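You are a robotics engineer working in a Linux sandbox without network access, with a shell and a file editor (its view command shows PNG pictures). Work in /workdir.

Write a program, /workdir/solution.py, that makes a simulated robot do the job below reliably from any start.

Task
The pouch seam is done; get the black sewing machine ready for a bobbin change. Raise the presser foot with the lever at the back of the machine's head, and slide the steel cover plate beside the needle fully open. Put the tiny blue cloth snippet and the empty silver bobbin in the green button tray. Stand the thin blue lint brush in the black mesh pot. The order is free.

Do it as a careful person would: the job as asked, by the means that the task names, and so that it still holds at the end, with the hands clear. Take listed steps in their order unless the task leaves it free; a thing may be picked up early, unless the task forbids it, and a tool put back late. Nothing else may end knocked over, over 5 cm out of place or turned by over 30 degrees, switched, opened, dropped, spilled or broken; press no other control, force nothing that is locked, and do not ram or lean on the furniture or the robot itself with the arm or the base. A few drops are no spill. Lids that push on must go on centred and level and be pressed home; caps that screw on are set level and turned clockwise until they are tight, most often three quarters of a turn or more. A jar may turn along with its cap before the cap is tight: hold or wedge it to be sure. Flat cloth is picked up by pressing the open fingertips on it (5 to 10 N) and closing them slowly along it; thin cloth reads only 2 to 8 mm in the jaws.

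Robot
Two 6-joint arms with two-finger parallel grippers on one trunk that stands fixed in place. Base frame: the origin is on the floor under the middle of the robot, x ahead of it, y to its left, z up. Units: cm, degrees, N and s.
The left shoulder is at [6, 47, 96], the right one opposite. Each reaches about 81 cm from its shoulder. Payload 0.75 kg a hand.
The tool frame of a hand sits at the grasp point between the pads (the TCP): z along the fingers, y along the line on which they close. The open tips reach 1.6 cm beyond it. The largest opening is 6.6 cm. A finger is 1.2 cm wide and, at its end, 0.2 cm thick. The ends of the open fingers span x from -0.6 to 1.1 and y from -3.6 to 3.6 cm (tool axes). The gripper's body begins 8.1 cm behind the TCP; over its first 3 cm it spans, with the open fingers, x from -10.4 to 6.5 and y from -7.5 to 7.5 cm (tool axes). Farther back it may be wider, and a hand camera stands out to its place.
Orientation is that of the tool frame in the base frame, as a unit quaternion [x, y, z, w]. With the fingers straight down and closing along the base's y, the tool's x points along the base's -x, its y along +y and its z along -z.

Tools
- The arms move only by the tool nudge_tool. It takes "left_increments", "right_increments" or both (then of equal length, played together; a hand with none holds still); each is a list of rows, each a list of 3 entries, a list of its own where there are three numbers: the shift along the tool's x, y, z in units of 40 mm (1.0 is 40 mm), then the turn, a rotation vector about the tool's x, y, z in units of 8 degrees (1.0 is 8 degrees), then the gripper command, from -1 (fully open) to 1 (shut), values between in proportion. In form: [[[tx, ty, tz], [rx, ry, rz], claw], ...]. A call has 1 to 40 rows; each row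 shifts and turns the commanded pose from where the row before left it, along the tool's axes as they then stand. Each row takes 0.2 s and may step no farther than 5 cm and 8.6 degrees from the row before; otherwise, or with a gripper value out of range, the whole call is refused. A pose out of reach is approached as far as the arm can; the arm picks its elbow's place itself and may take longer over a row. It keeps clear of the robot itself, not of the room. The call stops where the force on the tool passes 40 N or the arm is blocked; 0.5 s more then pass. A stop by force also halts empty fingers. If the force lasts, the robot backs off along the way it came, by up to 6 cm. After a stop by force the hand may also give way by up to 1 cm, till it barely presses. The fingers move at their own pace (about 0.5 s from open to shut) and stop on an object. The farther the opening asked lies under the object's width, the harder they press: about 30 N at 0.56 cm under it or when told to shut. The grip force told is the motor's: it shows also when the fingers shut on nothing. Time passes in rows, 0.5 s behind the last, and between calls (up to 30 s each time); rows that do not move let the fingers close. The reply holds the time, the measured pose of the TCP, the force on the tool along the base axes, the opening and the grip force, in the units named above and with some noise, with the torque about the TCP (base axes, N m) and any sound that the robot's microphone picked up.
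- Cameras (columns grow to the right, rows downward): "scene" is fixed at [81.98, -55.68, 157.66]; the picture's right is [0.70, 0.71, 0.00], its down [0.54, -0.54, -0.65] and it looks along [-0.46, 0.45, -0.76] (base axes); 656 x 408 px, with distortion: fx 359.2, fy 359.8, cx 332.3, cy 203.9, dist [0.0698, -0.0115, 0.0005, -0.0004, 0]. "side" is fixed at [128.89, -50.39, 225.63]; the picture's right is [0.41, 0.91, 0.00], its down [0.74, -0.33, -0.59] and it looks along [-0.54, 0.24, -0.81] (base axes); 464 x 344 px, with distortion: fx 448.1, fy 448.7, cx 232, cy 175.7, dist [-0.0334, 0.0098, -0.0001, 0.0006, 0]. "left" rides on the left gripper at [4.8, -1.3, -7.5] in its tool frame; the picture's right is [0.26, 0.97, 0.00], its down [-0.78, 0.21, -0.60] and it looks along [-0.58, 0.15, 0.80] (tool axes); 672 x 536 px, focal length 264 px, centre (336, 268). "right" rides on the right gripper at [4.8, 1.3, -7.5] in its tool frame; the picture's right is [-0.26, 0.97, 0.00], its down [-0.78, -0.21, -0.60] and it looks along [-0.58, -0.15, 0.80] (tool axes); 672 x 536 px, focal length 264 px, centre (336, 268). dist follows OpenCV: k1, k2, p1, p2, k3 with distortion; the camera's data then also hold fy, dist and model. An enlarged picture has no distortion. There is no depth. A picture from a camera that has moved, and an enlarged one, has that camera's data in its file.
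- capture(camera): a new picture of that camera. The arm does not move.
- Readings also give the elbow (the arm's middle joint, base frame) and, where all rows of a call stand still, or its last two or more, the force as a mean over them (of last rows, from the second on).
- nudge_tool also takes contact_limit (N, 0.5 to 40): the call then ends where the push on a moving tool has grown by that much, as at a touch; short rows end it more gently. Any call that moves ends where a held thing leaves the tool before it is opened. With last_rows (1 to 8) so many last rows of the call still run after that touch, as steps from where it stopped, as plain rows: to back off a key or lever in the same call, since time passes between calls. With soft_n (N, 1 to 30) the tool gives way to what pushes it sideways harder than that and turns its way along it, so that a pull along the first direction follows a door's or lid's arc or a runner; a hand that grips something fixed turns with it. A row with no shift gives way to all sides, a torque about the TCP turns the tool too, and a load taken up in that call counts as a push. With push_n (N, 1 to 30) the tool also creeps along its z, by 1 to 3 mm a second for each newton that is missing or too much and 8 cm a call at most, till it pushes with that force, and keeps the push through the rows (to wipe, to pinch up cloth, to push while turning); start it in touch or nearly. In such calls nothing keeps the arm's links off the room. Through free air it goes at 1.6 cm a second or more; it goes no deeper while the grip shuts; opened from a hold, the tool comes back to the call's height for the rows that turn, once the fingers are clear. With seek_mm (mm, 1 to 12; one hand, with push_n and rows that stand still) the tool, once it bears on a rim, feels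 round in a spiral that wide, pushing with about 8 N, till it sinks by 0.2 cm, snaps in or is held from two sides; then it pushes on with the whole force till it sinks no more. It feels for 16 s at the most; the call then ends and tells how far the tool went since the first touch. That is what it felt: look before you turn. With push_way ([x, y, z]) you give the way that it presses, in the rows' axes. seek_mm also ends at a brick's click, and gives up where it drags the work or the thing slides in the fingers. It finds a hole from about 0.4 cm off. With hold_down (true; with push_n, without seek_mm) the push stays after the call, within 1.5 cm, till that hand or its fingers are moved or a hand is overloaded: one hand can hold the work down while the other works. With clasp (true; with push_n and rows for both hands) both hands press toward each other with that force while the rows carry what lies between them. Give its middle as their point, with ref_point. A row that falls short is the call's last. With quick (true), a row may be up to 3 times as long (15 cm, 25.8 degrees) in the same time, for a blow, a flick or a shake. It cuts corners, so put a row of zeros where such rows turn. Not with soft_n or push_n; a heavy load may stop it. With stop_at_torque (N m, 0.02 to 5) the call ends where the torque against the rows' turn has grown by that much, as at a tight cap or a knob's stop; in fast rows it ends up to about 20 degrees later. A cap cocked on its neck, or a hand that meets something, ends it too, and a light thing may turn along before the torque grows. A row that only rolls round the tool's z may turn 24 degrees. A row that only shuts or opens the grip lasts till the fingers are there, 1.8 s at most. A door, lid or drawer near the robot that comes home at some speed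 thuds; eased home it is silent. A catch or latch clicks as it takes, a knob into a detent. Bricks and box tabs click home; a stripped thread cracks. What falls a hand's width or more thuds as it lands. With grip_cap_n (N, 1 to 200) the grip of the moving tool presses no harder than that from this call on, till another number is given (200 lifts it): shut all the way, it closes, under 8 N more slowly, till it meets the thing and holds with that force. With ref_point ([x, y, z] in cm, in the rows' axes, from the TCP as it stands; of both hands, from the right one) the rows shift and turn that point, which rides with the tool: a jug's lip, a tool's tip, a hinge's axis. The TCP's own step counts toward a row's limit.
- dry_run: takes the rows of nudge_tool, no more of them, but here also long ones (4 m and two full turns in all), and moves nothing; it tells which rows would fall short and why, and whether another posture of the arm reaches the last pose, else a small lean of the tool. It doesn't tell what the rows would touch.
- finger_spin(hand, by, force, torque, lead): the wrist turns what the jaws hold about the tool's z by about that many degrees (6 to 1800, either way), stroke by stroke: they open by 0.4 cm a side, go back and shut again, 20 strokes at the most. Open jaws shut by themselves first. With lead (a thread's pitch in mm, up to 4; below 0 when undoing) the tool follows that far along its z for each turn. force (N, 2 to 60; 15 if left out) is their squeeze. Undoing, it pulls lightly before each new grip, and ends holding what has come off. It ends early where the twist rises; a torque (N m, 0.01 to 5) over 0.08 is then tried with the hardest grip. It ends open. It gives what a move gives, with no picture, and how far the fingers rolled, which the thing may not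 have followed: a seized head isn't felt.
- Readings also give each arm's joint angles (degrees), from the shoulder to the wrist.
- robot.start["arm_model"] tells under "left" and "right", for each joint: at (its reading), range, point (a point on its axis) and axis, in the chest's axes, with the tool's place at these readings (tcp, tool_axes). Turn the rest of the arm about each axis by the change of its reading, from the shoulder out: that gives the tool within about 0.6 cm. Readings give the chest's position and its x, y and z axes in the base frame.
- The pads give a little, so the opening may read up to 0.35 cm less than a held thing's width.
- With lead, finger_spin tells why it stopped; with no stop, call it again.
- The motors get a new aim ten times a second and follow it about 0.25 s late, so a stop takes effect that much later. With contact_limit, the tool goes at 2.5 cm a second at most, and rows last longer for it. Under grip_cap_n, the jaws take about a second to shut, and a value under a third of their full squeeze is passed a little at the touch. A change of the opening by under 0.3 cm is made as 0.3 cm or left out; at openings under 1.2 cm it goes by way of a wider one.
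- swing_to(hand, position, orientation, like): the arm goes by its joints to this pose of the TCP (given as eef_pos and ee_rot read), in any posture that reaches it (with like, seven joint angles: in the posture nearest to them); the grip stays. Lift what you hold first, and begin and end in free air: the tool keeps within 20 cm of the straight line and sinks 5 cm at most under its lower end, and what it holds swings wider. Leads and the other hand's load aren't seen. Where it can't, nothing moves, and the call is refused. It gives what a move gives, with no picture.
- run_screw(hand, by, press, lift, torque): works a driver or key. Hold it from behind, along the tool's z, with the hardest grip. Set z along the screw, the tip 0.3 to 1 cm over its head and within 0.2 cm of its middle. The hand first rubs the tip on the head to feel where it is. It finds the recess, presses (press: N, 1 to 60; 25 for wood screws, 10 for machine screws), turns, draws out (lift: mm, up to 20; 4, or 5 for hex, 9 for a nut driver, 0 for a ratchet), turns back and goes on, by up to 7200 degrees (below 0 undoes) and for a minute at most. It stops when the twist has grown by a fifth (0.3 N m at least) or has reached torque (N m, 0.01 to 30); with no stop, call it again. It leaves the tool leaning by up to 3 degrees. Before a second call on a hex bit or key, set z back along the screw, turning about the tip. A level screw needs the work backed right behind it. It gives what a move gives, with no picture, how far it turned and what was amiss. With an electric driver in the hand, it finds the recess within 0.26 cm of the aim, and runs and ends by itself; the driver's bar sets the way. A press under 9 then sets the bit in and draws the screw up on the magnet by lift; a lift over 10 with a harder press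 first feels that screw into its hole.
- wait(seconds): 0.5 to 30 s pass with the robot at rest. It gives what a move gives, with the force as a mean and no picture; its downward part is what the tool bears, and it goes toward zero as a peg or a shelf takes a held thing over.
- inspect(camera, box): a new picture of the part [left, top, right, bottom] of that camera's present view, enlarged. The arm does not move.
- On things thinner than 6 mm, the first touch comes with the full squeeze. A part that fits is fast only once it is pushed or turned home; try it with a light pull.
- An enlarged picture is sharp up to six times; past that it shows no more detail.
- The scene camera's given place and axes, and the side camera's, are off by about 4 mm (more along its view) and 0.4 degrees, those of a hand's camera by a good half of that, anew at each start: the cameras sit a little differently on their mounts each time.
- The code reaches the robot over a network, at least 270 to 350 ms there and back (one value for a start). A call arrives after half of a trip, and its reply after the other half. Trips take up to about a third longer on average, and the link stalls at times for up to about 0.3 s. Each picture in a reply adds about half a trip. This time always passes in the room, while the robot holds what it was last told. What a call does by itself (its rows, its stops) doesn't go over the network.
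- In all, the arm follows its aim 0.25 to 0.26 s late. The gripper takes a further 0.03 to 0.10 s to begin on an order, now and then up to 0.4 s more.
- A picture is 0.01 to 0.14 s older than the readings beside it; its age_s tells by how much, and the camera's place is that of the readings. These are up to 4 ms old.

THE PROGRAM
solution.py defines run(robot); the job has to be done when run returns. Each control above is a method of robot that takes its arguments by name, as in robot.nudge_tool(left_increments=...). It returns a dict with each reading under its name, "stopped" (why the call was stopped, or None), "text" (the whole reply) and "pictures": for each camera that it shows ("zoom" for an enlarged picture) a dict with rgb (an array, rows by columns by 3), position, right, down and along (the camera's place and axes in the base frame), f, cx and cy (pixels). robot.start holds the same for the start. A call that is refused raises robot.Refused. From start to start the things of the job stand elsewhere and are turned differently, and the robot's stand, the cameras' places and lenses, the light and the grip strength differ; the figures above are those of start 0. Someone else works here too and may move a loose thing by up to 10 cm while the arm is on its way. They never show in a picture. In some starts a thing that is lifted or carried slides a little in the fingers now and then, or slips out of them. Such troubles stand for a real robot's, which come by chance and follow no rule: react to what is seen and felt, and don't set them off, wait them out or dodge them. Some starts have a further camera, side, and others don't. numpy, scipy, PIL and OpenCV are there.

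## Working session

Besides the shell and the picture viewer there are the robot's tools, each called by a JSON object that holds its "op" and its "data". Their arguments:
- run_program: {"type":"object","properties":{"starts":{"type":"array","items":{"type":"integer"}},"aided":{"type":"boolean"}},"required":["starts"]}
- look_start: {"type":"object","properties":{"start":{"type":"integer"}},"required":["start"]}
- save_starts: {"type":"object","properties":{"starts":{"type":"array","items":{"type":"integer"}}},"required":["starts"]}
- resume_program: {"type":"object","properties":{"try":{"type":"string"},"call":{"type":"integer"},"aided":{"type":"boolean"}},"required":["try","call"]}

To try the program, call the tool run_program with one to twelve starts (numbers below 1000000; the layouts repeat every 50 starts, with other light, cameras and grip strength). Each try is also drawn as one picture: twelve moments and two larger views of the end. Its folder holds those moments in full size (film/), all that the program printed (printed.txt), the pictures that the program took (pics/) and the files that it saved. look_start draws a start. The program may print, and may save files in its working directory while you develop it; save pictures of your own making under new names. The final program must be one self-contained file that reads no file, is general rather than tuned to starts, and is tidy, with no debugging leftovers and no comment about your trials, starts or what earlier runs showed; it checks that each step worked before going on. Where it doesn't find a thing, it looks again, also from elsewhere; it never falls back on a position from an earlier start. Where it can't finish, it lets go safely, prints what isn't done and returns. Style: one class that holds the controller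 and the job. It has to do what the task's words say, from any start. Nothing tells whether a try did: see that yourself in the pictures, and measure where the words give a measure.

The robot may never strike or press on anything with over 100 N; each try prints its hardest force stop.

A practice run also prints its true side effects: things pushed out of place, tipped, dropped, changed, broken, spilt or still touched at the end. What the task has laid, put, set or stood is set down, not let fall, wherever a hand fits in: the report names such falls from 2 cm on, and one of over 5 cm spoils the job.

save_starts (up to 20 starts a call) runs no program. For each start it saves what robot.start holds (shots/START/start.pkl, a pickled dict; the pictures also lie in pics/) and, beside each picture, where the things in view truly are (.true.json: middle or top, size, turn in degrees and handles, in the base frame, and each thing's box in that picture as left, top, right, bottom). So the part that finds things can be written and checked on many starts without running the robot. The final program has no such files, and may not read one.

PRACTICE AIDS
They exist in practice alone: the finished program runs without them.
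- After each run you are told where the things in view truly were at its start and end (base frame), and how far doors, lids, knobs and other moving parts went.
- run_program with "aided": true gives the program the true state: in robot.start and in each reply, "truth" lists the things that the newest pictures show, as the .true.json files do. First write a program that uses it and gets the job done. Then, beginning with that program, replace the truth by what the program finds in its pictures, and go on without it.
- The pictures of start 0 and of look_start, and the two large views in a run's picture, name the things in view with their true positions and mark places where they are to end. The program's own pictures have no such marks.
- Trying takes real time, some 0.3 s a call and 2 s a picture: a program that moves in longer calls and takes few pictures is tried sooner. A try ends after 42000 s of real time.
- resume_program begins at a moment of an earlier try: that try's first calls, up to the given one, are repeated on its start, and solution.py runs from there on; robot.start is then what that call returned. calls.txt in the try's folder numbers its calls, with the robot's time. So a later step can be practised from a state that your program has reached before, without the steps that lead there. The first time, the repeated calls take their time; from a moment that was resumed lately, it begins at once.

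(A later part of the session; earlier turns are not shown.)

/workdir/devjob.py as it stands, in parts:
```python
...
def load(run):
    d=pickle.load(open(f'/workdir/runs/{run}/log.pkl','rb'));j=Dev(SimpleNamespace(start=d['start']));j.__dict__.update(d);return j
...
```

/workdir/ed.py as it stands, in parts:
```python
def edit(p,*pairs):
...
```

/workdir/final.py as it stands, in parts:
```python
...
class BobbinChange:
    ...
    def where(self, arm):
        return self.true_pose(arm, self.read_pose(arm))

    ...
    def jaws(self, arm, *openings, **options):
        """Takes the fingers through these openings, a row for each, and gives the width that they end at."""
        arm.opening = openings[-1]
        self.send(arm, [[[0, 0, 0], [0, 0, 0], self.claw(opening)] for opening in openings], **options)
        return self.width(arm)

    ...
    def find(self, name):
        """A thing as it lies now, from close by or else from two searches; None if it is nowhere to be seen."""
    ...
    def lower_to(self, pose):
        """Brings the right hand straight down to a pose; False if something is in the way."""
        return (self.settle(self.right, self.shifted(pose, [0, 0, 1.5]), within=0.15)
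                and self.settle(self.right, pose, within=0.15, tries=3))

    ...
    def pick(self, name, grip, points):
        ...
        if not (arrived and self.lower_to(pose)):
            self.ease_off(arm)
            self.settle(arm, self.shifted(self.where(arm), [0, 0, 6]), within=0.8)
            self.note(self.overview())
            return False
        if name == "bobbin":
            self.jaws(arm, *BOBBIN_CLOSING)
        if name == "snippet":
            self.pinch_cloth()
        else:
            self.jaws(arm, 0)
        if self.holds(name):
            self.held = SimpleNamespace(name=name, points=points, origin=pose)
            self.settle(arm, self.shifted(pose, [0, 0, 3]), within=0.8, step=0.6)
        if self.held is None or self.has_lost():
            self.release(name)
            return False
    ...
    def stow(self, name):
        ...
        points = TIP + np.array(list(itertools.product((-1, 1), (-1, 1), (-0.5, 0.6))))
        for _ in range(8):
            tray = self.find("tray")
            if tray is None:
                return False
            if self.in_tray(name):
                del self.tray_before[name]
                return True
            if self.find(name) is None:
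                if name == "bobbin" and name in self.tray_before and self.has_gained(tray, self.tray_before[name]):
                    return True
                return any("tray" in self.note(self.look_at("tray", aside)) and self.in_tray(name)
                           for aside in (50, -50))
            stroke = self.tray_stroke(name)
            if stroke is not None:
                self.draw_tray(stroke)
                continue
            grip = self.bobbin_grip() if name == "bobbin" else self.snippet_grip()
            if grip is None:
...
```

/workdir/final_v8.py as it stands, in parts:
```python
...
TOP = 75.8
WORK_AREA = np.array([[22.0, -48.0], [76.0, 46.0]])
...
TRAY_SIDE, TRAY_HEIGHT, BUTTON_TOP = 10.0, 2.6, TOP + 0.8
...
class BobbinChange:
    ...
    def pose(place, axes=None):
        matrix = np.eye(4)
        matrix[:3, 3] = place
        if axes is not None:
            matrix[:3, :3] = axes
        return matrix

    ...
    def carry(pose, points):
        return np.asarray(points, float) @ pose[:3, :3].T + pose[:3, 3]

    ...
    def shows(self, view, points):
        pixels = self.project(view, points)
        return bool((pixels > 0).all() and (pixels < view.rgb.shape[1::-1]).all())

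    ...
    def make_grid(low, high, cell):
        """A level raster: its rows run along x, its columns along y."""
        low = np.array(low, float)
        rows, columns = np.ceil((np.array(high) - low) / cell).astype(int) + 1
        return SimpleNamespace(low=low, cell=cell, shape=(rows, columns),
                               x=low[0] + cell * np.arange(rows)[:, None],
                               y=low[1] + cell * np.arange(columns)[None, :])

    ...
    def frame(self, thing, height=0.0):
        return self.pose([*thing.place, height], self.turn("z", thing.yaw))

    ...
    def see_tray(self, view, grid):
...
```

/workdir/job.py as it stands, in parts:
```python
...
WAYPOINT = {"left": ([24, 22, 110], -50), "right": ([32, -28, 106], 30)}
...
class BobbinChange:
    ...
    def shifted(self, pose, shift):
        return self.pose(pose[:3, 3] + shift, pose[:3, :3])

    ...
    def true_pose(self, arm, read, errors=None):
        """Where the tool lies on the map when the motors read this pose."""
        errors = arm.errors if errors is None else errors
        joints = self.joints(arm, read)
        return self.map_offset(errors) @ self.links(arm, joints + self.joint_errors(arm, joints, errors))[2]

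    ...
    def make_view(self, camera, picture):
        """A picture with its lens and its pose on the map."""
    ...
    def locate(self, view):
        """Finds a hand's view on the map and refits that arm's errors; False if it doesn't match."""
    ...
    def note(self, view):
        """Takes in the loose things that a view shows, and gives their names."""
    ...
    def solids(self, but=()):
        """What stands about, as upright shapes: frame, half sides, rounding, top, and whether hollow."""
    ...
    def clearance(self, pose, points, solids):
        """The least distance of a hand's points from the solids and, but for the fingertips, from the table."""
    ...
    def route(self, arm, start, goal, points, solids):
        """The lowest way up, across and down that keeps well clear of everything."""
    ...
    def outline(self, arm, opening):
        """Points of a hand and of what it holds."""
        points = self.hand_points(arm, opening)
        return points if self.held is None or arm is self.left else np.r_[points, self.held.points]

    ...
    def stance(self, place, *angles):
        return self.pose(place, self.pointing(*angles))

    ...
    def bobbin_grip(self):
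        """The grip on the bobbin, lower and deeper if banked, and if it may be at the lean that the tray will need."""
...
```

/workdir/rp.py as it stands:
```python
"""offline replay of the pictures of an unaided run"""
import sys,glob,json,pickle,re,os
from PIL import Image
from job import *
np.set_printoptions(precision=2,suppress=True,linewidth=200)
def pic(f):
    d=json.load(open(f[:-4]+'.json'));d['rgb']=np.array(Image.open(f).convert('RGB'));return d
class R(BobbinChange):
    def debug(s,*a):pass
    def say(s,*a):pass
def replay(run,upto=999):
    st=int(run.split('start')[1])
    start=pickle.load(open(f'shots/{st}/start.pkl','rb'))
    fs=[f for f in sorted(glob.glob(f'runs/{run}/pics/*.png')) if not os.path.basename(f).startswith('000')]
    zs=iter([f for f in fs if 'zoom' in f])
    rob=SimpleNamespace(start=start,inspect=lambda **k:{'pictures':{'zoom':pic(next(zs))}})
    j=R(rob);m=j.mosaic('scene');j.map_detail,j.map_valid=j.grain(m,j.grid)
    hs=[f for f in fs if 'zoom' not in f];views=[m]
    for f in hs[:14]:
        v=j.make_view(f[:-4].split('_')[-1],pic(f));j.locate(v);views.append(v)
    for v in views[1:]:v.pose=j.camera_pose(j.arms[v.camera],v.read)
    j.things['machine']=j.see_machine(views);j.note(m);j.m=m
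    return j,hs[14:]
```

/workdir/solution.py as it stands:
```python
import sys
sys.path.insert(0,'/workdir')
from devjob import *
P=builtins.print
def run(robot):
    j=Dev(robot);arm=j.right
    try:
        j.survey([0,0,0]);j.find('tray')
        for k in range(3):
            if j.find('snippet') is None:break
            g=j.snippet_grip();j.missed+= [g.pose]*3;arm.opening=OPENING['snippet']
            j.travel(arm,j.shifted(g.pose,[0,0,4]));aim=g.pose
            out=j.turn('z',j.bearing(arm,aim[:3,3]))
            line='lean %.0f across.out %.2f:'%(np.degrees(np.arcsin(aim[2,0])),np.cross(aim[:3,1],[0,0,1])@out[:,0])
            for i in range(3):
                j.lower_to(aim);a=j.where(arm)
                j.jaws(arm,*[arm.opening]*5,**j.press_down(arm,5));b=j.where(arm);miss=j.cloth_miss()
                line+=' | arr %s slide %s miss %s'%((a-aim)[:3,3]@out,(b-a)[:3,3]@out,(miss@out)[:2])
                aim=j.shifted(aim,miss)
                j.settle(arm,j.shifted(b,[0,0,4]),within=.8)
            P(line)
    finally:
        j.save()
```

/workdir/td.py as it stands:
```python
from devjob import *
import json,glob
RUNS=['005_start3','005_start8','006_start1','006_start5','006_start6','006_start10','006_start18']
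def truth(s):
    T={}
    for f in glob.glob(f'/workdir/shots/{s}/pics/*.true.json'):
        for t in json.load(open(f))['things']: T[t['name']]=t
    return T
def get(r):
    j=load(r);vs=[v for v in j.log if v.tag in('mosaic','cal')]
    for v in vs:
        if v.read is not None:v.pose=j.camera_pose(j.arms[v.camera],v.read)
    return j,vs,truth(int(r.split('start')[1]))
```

{"op": "run_program", "data": {"starts": [618,632,624], "aided": true}}

```text
start 618: the program ran to its end; ended at 248 s after 128 calls; force stops 0; side effects: none; picture: runs/066_start618/film.png
truly, at the start (base frame, cm): presser foot lever middle [39.9, 20.3, 83.9], turned to -0.0 degrees (shut 0.0, open 80.0); slide plate middle [45.0, 15.6, 75.9], slid to 0.0 (shut 0.0, open 5.2); cloth snippet middle [42.2, -2.9, 76.0], its own corners [[42.8, -3.7, 75.8], [42.5, -1.6, 75.8], [41.7, -1.5, 76.0], [41.8, -4.0, 76.2]], 100% lying open; button tray middle [61.4, -7.9, 77.1], turned -19.0 degrees; empty bobbin middle [59.2, -16.8, 76.4], turned -17.0 degrees; lint brush middle [37.3, -11.7, 76.2], turned 36.0 degrees; pen pot middle [56.7, -25.7, 80.7], turned -79.0 degrees; foot pressure screw middle [43.2, 20.4, 95.6], turned to 0.0 degrees (shut -180.0, open 180.0); thread take-up lever middle [45.0, 18.7, 92.0], slid to -0.0 (shut -3.5, open 1.2); thread tension dial middle [43.1, 17.8, 86.1], turned to 0.0 degrees (shut -120.0, open 120.0); needle bar middle [44.6, 20.1, 86.5], slid to 0.77 (shut -0.3, open 2.9); presser foot middle [43.4, 20.0, 81.6], slid to -0.0 (shut 0.0, open 1.0); navy thread spool middle [45.0, 41.8, 96.8], turned 90.0 degrees; pink bobbin middle [39.0, -28.4, 76.4], turned 90.0 degrees; table leaf middle [47.9, -15.1, 74.9], turned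 to -0.0 degrees (shut 0.0, open 119.0); bobbin winder lever middle [41.9, 46.2, 95.4], turned to 0.0 degrees (shut 0.0, open 50.0)
truly, at the end (base frame, cm): presser foot lever middle [39.9, 20.3, 83.9], turned to -0.0 degrees (shut 0.0, open 80.0); slide plate middle [45.0, 15.6, 75.9], slid to 0.0 (shut 0.0, open 5.2); cloth snippet middle [42.6, -3.0, 76.0], its own corners [[42.9, -3.9, 75.8], [43.3, -1.8, 75.8], [42.5, -1.5, 76.0], [41.9, -4.0, 76.3]], 100% lying open; button tray middle [61.4, -7.9, 77.1], turned -19.0 degrees; empty bobbin middle [59.2, -16.8, 76.4], turned -18.0 degrees; lint brush middle [37.3, -11.7, 76.2], turned 36.0 degrees; pen pot middle [56.7, -25.7, 80.7], turned -79.0 degrees; table leaf middle [47.9, -15.1, 74.9], turned to -0.0 degrees (shut 0.0, open 119.0); button middle [58.2, -7.4, 76.4], turned 87.0 degrees; button middle [57.4, -9.6, 76.4], turned -24.0 degrees; button middle [59.6, -4.4, 76.4], turned -162.0 degrees; button middle [60.6, -8.1, 76.4], turned 124.0 degrees; button middle [59.8, -10.3, 76.4], turned 13.0 degrees; button middle [61.7, -5.8, 76.4], turned -125.0 degrees; thread tension dial middle [43.1, 17.8, 86.1], turned to 0.0 degrees (shut -120.0, open 120.0); button middle [62.7, -8.8, 76.4], turned 161.0 degrees
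truly, parts that move: presser foot lever turns from 0 (shut) to 80 (open) degrees: -0 at the start, -0 to -0 on the way, -0 at the end; slide plate slides from 0 (shut) to 52 (open) mm: 0 at the start, 0 to 0 on the way, 0 at the end; foot pressure screw turns from -180 (shut) to 180 (open) degrees: 0 at the start, 0 to 0 on the way, 0 at the end; thread take-up lever slides from -35 (shut) to 12 (open) mm: -0 at the start, -0 to -0 on the way, -0 at the end; thread tension dial turns from -120 (shut) to 120 (open) degrees: 0 at the start, 0 to 0 on the way, 0 at the end; needle bar slides from -3 (shut) to 29 (open) mm: 7.7 at the start, 7.7 to 7.7 on the way, 7.7 at the end; presser foot slides from 0 (shut) to 10 (open) mm: -0 at the start, -0 to -0 on the way, -0 at the end; table leaf turns from 0 (shut) to 119 (open) degrees: -0 at the start, -0 to -0 on the way, -0 at the end
lean -15 across.out 0.68: | arr [-0.07  0.04 -0.06] slide [ 0.24  0.02 -0.04] miss [ 0.05 -0.05] | arr [ 0.07 -0.12  0.01] slide [ 0.22 -0.02 -0.16] miss [-0.3   0.33] | arr [-0.07  0.09  0.03] slide [ 0.21  0.01 -0.12] miss [ 0.13 -0.14]
lean 20 across.out -0.53: | arr [0.12 0.01 0.01] slide [ 0.53  0.03 -0.16] miss [ 0.06 -0.1 ] | arr [-0.02  0.02 -0.11] slide [ 0.27 -0.03 -0.09] miss [ 0.07 -0.12] | arr [ 0.01 -0.01 -0.1 ] slide [ 0.19 -0.03 -0.05] miss [ 0.04 -0.07]
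lean -25 across.out 0.54: | arr [-0.05 -0.08 -0.04] slide [ 0.19 -0.03 -0.05] miss [-0.03  0.05] | arr [-0.08 -0.05 -0.05] slide [ 0.17 -0.02 -0.05] miss [ 0.09 -0.15] | arr [-0.02  0.   -0.06] slide [ 0.28 -0.07 -0.  ] miss [-0.04  0.06]

start 632: the program ran to its end; ended at 272 s after 139 calls; force stops 0; side effects: none; picture: runs/066_start632/film.png
truly, at the start (base frame, cm): presser foot lever middle [34.9, 20.3, 83.9], turned to -0.0 degrees (shut 0.0, open 80.0); slide plate middle [40.0, 15.6, 75.9], slid to 0.0 (shut 0.0, open 5.2); cloth snippet middle [37.2, -2.9, 76.0], its own corners [[37.8, -3.7, 75.8], [37.5, -1.6, 75.8], [36.7, -1.5, 76.0], [36.8, -4.0, 76.2]], 100% lying open; button tray middle [44.2, 1.0, 77.1], turned 74.0 degrees; empty bobbin middle [59.7, -11.5, 76.4], turned -68.0 degrees; lint brush middle [37.9, -19.6, 76.2], turned 42.0 degrees; pen pot middle [55.0, -20.9, 80.7], turned 20.0 degrees; foot pressure screw middle [38.2, 20.4, 95.6], turned to 0.0 degrees (shut -180.0, open 180.0); thread take-up lever middle [40.0, 18.7, 92.0], slid to -0.0 (shut -3.5, open 1.2); thread tension dial middle [38.1, 17.8, 86.1], turned to 0.0 degrees (shut -120.0, open 120.0); needle bar middle [39.6, 20.1, 86.5], slid to 0.77 (shut -0.3, open 2.9); presser foot middle [38.4, 20.0, 81.6], slid to -0.0 (shut 0.0, open 1.0); navy thread spool middle [40.0, 41.8, 96.8], turned 90.0 degrees; button middle [40.8, -1.0, 76.4], turned -69.0 degrees; button middle [43.8, -2.2, 76.4], turned -180.0 degrees; button middle [42.1, 1.2, 76.4], turned -32.0 degrees
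truly, at the end (base frame, cm): presser foot lever middle [34.9, 20.3, 83.9], turned to -0.0 degrees (shut 0.0, open 80.0); slide plate middle [40.0, 15.6, 75.9], slid to 0.0 (shut 0.0, open 5.2); cloth snippet middle [37.2, -1.7, 76.0], its own corners [[37.1, -2.7, 75.8], [38.1, -0.8, 75.8], [37.5, -0.3, 76.1], [36.1, -2.5, 76.3]], 100% lying open; button tray middle [44.2, 1.0, 77.1], turned 74.0 degrees; empty bobbin middle [59.7, -11.5, 76.4], turned -68.0 degrees; lint brush middle [37.9, -19.6, 76.2], turned 42.0 degrees; pen pot middle [55.0, -20.9, 80.7], turned 20.0 degrees; button middle [40.8, -1.0, 76.4], turned -69.0 degrees; button middle [42.1, 1.2, 76.4], turned -32.0 degrees; button middle [43.8, -2.2, 76.4], turned -180.0 degrees; button middle [44.4, 0.2, 76.4], turned -143.0 degrees; button middle [42.6, 4.6, 76.4], turned 5.0 degrees; button middle [46.1, -2.9, 76.4], turned 69.0 degrees; button middle [45.1, 2.4, 76.4], turned -106.0 degrees; button middle [46.7, -0.5, 76.4], turned 106.0 degrees; button middle [47.6, 2.3, 76.4], turned 143.0 degrees
truly, parts that move: presser foot lever turns from 0 (shut) to 80 (open) degrees: -0 at the start, -0 to -0 on the way, -0 at the end; slide plate slides from 0 (shut) to 52 (open) mm: 0 at the start, 0 to 0 on the way, 0 at the end; foot pressure screw turns from -180 (shut) to 180 (open) degrees: 0 at the start, 0 to 0 on the way, 0 at the end; thread take-up lever slides from -35 (shut) to 12 (open) mm: -0 at the start, -0 to -0 on the way, -0 at the end; thread tension dial turns from -120 (shut) to 120 (open) degrees: 0 at the start, 0 to 0 on the way, 0 at the end; needle bar slides from -3 (shut) to 29 (open) mm: 7.7 at the start, 7.7 to 7.7 on the way, 7.7 at the end; presser foot slides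 from 0 (shut) to 10 (open) mm: -0 at the start, -0 to -0 on the way, -0 at the end; hand crank turns from 0 (shut) to 360 (open) degrees: -0 at the start, -0 to -0 on the way, -0 at the end
lean 20 across.out -0.92: | arr [ 0.32 -0.03  0.19] slide [ 0.14 -0.    0.  ] miss [-0.26  0.11] | arr [ 0.17 -0.02  0.18] slide [0. 0. 0.] miss [ 0.41 -0.17] | arr [ 0.25 -0.03  0.17] slide [-0.01 -0.01  0.01] miss [-0.3   0.12]
lean -25 across.out 0.91: | arr [ 0.2  -0.09  0.24] slide [-0.01  0.    0.01] miss [-0.11  0.05] | arr [0.31 0.06 0.27] slide [ 0.05 -0.   -0.  ] miss [-0.1   0.04] | arr [ 0.18 -0.02  0.26] slide [-0.01  0.   -0.  ] miss [ 0.01 -0.  ]
lean 30 across.out -0.84: | arr [ 0.14 -0.01  0.17] slide [ 0.03 -0.01  0.01] miss [-0.31  0.2 ] | arr [0.28 0.07 0.17] slide [ 0.    0.03 -0.01] miss [-0.26  0.16] | arr [ 0.22 -0.01  0.14] slide [ 0.09 -0.01  0.02] miss [-0.12  0.08]

start 624: the program ran to its end; ended at 258 s after 131 calls; force stops 0; side effects: none; picture: runs/066_start624/film.png
truly, at the start (base frame, cm): presser foot lever middle [34.9, 25.3, 83.9], turned to -0.0 degrees (shut 0.0, open 80.0); slide plate middle [40.0, 20.6, 75.9], slid to 0.0 (shut 0.0, open 5.2); cloth snippet middle [37.2, 2.1, 76.0], its own corners [[37.8, 1.3, 75.8], [37.5, 3.4, 75.8], [36.7, 3.5, 76.0], [36.8, 1.0, 76.2]], 100% lying open; button tray middle [48.8, 7.9, 77.2], turned -13.0 degrees; empty bobbin middle [57.9, -5.7, 76.4], turned 118.0 degrees; lint brush middle [41.0, -10.2, 76.2], turned -150.0 degrees; pen pot middle [56.4, -15.0, 80.7], turned -34.0 degrees; foot pressure screw middle [38.2, 25.4, 95.6], turned to 0.0 degrees (shut -180.0, open 180.0); thread take-up lever middle [40.0, 23.7, 92.0], slid to -0.0 (shut -3.5,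 open 1.2); thread tension dial middle [38.1, 22.8, 86.1], turned to 0.0 degrees (shut -120.0, open 120.0); needle bar middle [39.6, 25.1, 86.5], slid to 0.77 (shut -0.3, open 2.9); pink bobbin middle [29.9, -20.0, 76.4], turned 90.0 degrees; navy thread spool middle [40.0, 46.8, 96.8], turned 90.0 degrees; table leaf middle [42.9, -10.1, 74.9], turned to -0.0 degrees (shut 0.0, open 119.0); presser foot middle [38.4, 25.0, 81.6], slid to -0.0 (shut 0.0, open 1.0); button middle [45.1, 5.8, 76.4], turned -18.0 degrees
truly, at the end (base frame, cm): presser foot lever middle [34.9, 25.3, 83.9], turned to -0.0 degrees (shut 0.0, open 80.0); slide plate middle [40.0, 20.6, 75.9], slid to 0.0 (shut 0.0, open 5.2); cloth snippet middle [37.4, 1.4, 76.0], its own corners [[37.7, 0.4, 75.8], [38.0, 2.5, 75.8], [37.2, 2.8, 76.0], [36.7, 0.3, 76.2]], 100% lying open; button tray middle [48.8, 7.9, 77.2], turned -13.0 degrees; empty bobbin middle [57.9, -5.7, 76.4], turned 118.0 degrees; lint brush middle [41.0, -10.2, 76.2], turned -150.0 degrees; pen pot middle [56.4, -15.0, 80.7], turned -34.0 degrees; button middle [45.1, 5.8, 76.4], turned -18.0 degrees; button middle [45.6, 8.1, 76.4], turned 93.0 degrees; button middle [47.4, 5.3, 76.4], turned 19.0 degrees; button middle [48.0, 7.6, 76.4], turned 130.0 degrees; button middle [46.6, 11.1, 76.4], turned -156.0 degrees; button middle [50.2, 4.6, 76.4], turned 56.0 degrees; button middle [50.2, 7.1, 76.4], turned 167.0 degrees; table leaf middle [42.9, -10.1, 74.9], turned to -0.0 degrees (shut 0.0, open 119.0); button middle [48.8, 10.0, 76.4], turned -119.0 degrees
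truly, parts that move: presser foot lever turns from 0 (shut) to 80 (open) degrees: -0 at the start, -0 to -0 on the way, -0 at the end; slide plate slides from 0 (shut) to 52 (open) mm: 0 at the start, 0 to 0 on the way, 0 at the end; foot pressure screw turns from -180 (shut) to 180 (open) degrees: 0 at the start, 0 to 0 on the way, 0 at the end; thread take-up lever slides from -35 (shut) to 12 (open) mm: -0 at the start, -0 to -0 on the way, -0 at the end; thread tension dial turns from -120 (shut) to 120 (open) degrees: 0 at the start, 0 to 0 on the way, 0 at the end; needle bar slides from -3 (shut) to 29 (open) mm: 7.7 at the start, 7.7 to 7.7 on the way, 7.7 at the end; table leaf turns from 0 (shut) to 119 (open) degrees: -0 at the start, -0 to -0 on the way, -0 at the end; presser foot slides from 0 (shut) to 10 (open) mm: -0 at the start, -0 to -0 on the way, -0 at the end
lean -20 across.out 0.62: | arr [0.02 0.04 0.08] slide [ 0.2  -0.01 -0.02] miss [-0.07  0.09] | arr [0.05 0.   0.06] slide [0.23 0.04 0.05] miss [ 0.01 -0.01] | arr [ 0.07 -0.08  0.07] slide [ 0.17  0.   -0.03] miss [ 0.04 -0.05]
lean 25 across.out -0.46: | arr [-0.01 -0.04  0.07] slide [ 0.35  0.04 -0.07] miss [ 0.01 -0.03] | arr [-0.12 -0.05  0.03] slide [ 0.29 -0.02 -0.03] miss [ 0.03 -0.05] | arr [-0.06 -0.03  0.02] slide [ 0.17 -0.07 -0.03] miss [ 0.02 -0.04]
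lean -25 across.out 0.44: | arr [ 0.04 -0.03  0.09] slide [ 0.04 -0.02 -0.05] miss [-0.01  0.02] | arr [ 0.12 -0.01 -0.01] slide [ 0.12 -0.05  0.01] miss [ 0.01 -0.03] | arr [-0.09 -0.02  0.05] slide [ 0.07  0.01 -0.05] miss [ 0.11 -0.23]
```

```bash
cd /workdir && cp final_v8.py solution.py && ls runs/*/log.pkl | wc -l && nproc && cat tp.py && cat > t62.py <<'E'
"""tray fits in hand views of dev logs"""
from devjob import *
import glob
from multiprocessing import Pool
print=builtins.print
def one(f):
    run=f.split('/')[1]
    try:j=load(run)
    except Exception as e:return []
    if 'machine' not in j.things:return []
    grid=j.make_grid(WORK_AREA[0],[WORK_AREA[1,0],j.things['machine'].place[1]+9],0.1);out=[]
    for i,v in enumerate(j.log):
        if v.camera!='right' or i<16 or not getattr(v,'truth',None):continue
        tr=[t['centre'] for t in v.truth if t['name']=='button tray']
        if not tr:continue
        t=j.see_tray(v,grid)
        if t is None:continue
        c=j.carry(j.frame(t,TOP+TRAY_HEIGHT),[[x,y,0] for x in(-5,5) for y in(-5,5)])
        out.append([run,i,t.score,sum(j.shows(v,p) for p in c),j.shows(v,[*t.place,TOP]),np.linalg.norm(v.pose[:3,3]-[*t.place,TOP]),t.place-tr[0][:2]])
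    good=[o[6] for o in out if o[2]>.45]
    if len(good)<2:return []
    m=np.median(good,axis=0)
    return [o[:6]+[np.linalg.norm(o[6]-m)] for o in out]
if __name__=='__main__':
    fs=sorted(glob.glob('runs/*/log.pkl'))[-60:]
    R=sum(Pool(4).map(one,fs),[]);pickle.dump(R,open('v/trayfits.pkl','wb'));print(len(R))
E
timeout 560 python t62.py
```

```text
117
2
from td import *
def layout(s):
    T=truth(s);j=Dev(SimpleNamespace(start=pickle.load(open(f'shots/{s}/start.pkl','rb'))))
    for n,k in(('slide plate','machine'),('button tray','tray'),('pen pot','pot'),('lint brush','brush'),('cloth snippet','snippet'),('empty bobbin','bobbin'),('pink bobbin','wound bobbin')):
        if n in T:j.things[k]=SimpleNamespace(place=np.array(T[n]['centre'][:2]),yaw=T[n].get('yaw',90 if k=='snippet' else 0))
    return j
862
```

```bash
cd /workdir && python - <<'E'
import pickle,numpy as np
R=pickle.load(open('v/trayfits.pkl','rb'))
R=[r for r in R if r[5]<=38 and r[2]>.2]
for n in range(5):
    X=[r for r in R if r[3]==n]
    print('corners',n,len(X))
    for lo,hi in((.2,.26),(.26,.3),(.3,.35),(.35,.4),(.4,1)):
        e=np.array([r[6] for r in X if lo<r[2]<=hi])
        if len(e):print('   ',lo,hi,len(e),'>1.2:',(e>1.2).sum(),'max %.1f'%e.max())
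print([ (r[0],r[1],round(r[2],2),r[3],round(r[6],1)) for r in R if r[2]>.26 and r[6]>1.2])
E
```

```text
corners 0 0
corners 1 7
    0.2 0.26 3 >1.2: 1 max 1.8
    0.26 0.3 4 >1.2: 0 max 0.1
corners 2 85
    0.2 0.26 23 >1.2: 0 max 0.6
    0.26 0.3 18 >1.2: 0 max 0.5
    0.3 0.35 21 >1.2: 0 max 0.3
    0.35 0.4 14 >1.2: 0 max 0.3
    0.4 1 9 >1.2: 0 max 0.2
corners 3 117
    0.2 0.26 13 >1.2: 3 max 1.6
    0.26 0.3 6 >1.2: 0 max 0.4
    0.3 0.35 30 >1.2: 0 max 0.5
    0.35 0.4 21 >1.2: 0 max 0.3
    0.4 1 47 >1.2: 0 max 0.4
corners 4 443
    0.2 0.26 50 >1.2: 3 max 3.5
    0.26 0.3 30 >1.2: 0 max 0.5
    0.3 0.35 38 >1.2: 0 max 0.7
    0.35 0.4 26 >1.2: 0 max 0.5
    0.4 1 299 >1.2: 0 max 0.4
[]
```

```bash
cd /workdir && cat > t63.py <<'E'
from rp import *
run='064_start627'
j,hs=replay(run)
for f in hs:
    n=int(os.path.basename(f)[:3])
    if n in(116,120,130,165,183):
        v=j.make_view('right',pic(f));j.locate(v);j.note(v)
j.things.pop('snippet',None)
arm=j.right;start=j.true_pose(arm,v.read)
span=lambda p:np.linalg.norm(p[:3,3]-arm.palm*p[:3,2]-arm.shoulder)
print('start',start[:3,3],span(start))
for k in range(4):
    g=j.bobbin_grip();pts=j.outline(arm,3.4);solids=j.solids()+[(np.eye(4),(200,200),0,TOP,False)]
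    print('grip',g.pose[:3,3],g.pose[:3,2],round(g.cost,2),round(g.room,2))
    for h in(11.8,4):
        goal=j.shifted(g.pose,[0,0,h]);way=j.stance(*WAYPOINT['right'])
        print('  h',h,'span',round(span(goal),1),'clr',round(j.clearance(goal,pts,solids),1),j.route(arm,start,goal,pts,solids) is not None,j.route(arm,start,way,pts,solids) is not None,j.route(arm,way,goal,pts,solids) is not None)
    j.missed.append(g.pose)
E
python t63.py
```

```text
start [ 56.32 -30.57  91.38] 52.22448103367572
grip [ 57.36 -27.79  77.73] [-0.17  0.04 -0.98] 3.99 0.88
  h 11.8 span 59.2 clr 3.4 False True False
  h 4 span 57.9 clr 1.1 True True True
grip [ 57.36 -27.79  77.73] [-0.17  0.04 -0.98] 4.99 0.88
  h 11.8 span 59.2 clr 3.4 False True False
  h 4 span 57.9 clr 1.1 True True True
grip [ 57.25 -27.8   77.67] [-0.09  0.   -1.  ] 5.2 0.48
  h 11.8 span 57.9 clr 3.7 True True True
  h 4 span 56.6 clr 1.3 True True True
grip [ 57.29 -27.91  77.67] [-0.06 -0.06 -1.  ] 5.66 0.42
  h 11.8 span 57.9 clr 3.3 True True True
  h 4 span 56.6 clr 0.6 True True True
```

```bash
cd /workdir && cat ed.py && python - <<'E'
from ed import edit
import inspect;print(inspect.signature(edit))
E
grep -n "CLEAR_FIT" src/*; grep -n "def pinch_cloth" -A14 src/f_job.py; grep -n "def in_tray" -A52 src/c_find.py
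```

```text
def edit(p,*pairs):
    p='/workdir/src/'+p;s=open(p).read()
    for a,b in pairs:
        if isinstance(a,tuple):
            i=s.index(a[0]);a=s[i:s.index(a[1],i)] if a[1] else s[i:]
        assert s.count(a)==1,(p,a,s.count(a))
        s=s.replace(a,b)
    open(p,'w').write(s)
(p, *pairs)
src/0_head.py:49:CLEAR_FIT = 0.26
src/c_find.py:297:            clear = name != "tray" or (thing.score > CLEAR_FIT and not distant)
200:    def pinch_cloth(self):
201-        """Presses the fingertips on the snippet, anew if they came down on its edge, and draws them together."""
202-        arm = self.right
203-        for tries_left in (2, 1, 0):
204-            self.jaws(arm, *[arm.opening] * 5, **self.press_down(arm, 5))
205-            miss = self.cloth_miss()
206-            self.say(arm, "press miss %s" % miss)
207-            if np.linalg.norm(miss) < max(0.22, 0.55 - abs(self.where(arm)[2, 0])) or not tries_left:
208-                break
209-            pose = self.shifted(self.where(arm), miss - [0, 0, 0.05])
210-            self.settle(arm, self.shifted(self.where(arm), [0, 0, 4]), within=0.8)
211-            self.lower_to(pose)
212-        self.jaws(arm, *np.linspace(arm.opening, 0, 8), 0, 0, 0, grip_cap_n=CLOTH_SQUEEZE, **self.press_down(arm, 5))
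213-
214-    def pick(self, name, grip, points):
228:    def in_tray(self, name):
229-        """Whether the newest view of the tray shows the bobbin, or blue cloth that an earlier one lacks."""
230-        if name in self.things or name not in self.tray_before:
231-            return False
232-        tray, before = self.things["tray"], self.tray_before[name]
233-        grid, old_grid = (self.make_grid(seen.place - 7, seen.place + 7, 0.1) for seen in (tray, before))
234-        if name == "bobbin":
235-            places = [place for height in (0.6, 1.2)
236-                      for place, _ in self.flanges(tray.view, grid, BUTTON_TOP + height, 0.55)]
237-        else:
238-            blue, old = (self.footprint(view, cells, self.blueness(view.rgb), BUTTON_TOP - TOP)[:140, :140]
239-                         for view, cells in ((tray.view, grid), (before.view, old_grid)))
240-            new = blue > cv2.dilate(old, np.ones((7, 7)))
241-            places = [patch.place for patch in self.patches(new, grid) if patch.area > 0.2]
242-        return any(self.inside(place, "tray", TRAY_SIDE / 2 - 0.4) for place in places)
243-
244-    def has_gained(self, tray, before):
245-        """Whether a view of the tray shows a thing of the bobbin's size, however it lies, that an earlier one lacks."""
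246-        grids = [self.make_grid(seen.place - 7, seen.place + 7, 0.1) for seen in (tray, before)]
247-        flats = (self.flatten(seen.view, seen.view.rgb, grid, BUTTON_TOP) for seen, grid in zip((tray, before), grids))
248-        new, old = (cv2.GaussianBlur(np.log(flat[:140, :140] + np.float32(10)), (0, 0), 1) for flat in flats)
249-        new -= np.median(new - old, axis=(0, 1))
250-        slack = np.ones((5, 5))
251-        changed = np.maximum(new - cv2.dilate(old, slack), cv2.erode(old, slack) - new).max(axis=2) > 0.25
252-        return any(patch.area > 1 and self.inside(patch.place, "tray", TRAY_SIDE / 2 - 0.4)
253-                   for patch in self.patches(changed, grids[0]))
254-
255-    def in_pot(self, views):
256-        """Whether the views agree on a blue handle that rises from the pot's floor to its rim."""
257-        square = itertools.product(np.arange(-3.6, 3.7, 0.4), repeat=2)
258-        disc = np.array([cell for cell in square if math.hypot(*cell) < 3.7])
259-        rise = np.linspace(0.1, 0.95, 10)[:, None, None, None]
260-        places = self.things["pot"].place + (1 - rise) * disc[:, None] + rise * disc[None]
261-        lines = np.concatenate([places, np.broadcast_to(POT_FLOOR + rise * 8.5, places[..., :1].shape)], axis=-1)
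262-        shares = []
263-        for view in views:
264-            slack = int(view.lens[0, 0] / np.linalg.norm(view.pose[:3, 3] - lines[5, 0, 0])) | 1
265-            blue = cv2.dilate(self.blueness(view.rgb).astype(np.uint8), np.ones((slack, slack)))
266-            pixels = self.project(view, lines).reshape(len(rise) * len(disc), -1, 2).astype(np.float32)
267-            shares.append(cv2.remap(blue, pixels, None, cv2.INTER_NEAREST).reshape(len(rise), -1).mean(axis=0))
268-        self.debug("in pot", [share.max() for share in shares], np.min(shares, axis=0).max())
269-        return np.min(shares, axis=0).max() >= 0.6
270-
271-    def handle_fit(self, view, frames):
272-        """For each pose of the brush, the blue area under its handle less the rest; dark may be a hand in front."""
273-        evidence = np.where(self.blueness(view.rgb), 1.0, np.where(view.rgb.max(axis=2) > 90, -1.0, -0.3))
274-        corners = list(itertools.product(np.linspace(0, HANDLE_LENGTH, 12) - BRUSH_LENGTH / 2,
275-                                         *((-half, half) for half in HANDLE_HALF)))
276-        scores = []
277-        for frame in frames:
278-            points, mask = self.carry(frame, corners), np.zeros(evidence.shape, np.uint8)
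279-            ahead = points[(points - view.pose[:3, 3]) @ view.pose[:3, 2] > 1]
280-            if len(ahead):
```

```bash
cd /workdir && python - <<'E'
from ed import edit
edit('0_head.py',('CLEAR_FIT = 0.26','CLEAR_FIT = 0.3'))
edit('f_job.py',
 ('def pinch_cloth(self):','def pinch_cloth(self, aim):'),
 ('            pose = self.shifted(self.where(arm), miss - [0, 0, 0.05])\n','            aim = self.shifted(aim, 0.8 * miss)\n'),
 ('within=0.8)\n            self.lower_to(pose)\n        self.jaws(arm, *np.linspace','within=0.8)\n            self.lower_to(aim)\n        self.jaws(arm, *np.linspace'),
 ('self.pinch_cloth()','self.pinch_cloth(pose)'),
 ('            if self.find(name) is None:\n                if name == "bobbin"','            if self.find(name) is None:\n                self.things.pop(name, None)\n                if name == "bobbin"'))
E
sh final.sh && diff final_v8.py final.py; cp final.py solution.py && cp final.py final_v9.py && rm -rf src_v9 && cp -r src src_v9
```

```text
unused ['CHAIN_APPROX_NONE', 'INTER_NEAREST', 'MORPH_CLOSE', 'MORPH_ELLIPSE', 'MORPH_OPEN', 'RETR_EXTERNAL', 'TM_CCORR_NORMED', 'WARP_INVERSE_MAP']
long [] 1709
49c49
< CLEAR_FIT = 0.26
---
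> CLEAR_FIT = 0.3
1323c1323
<     def pinch_cloth(self):
---
>     def pinch_cloth(self, aim):
1331c1331
<             pose = self.shifted(self.where(arm), miss - [0, 0, 0.05])
---
>             aim = self.shifted(aim, 0.8 * miss)
1333c1333
<             self.lower_to(pose)
---
>             self.lower_to(aim)
1354c1354
<             self.pinch_cloth()
---
>             self.pinch_cloth(pose)
1503a1504
>                 self.things.pop(name, None)
```

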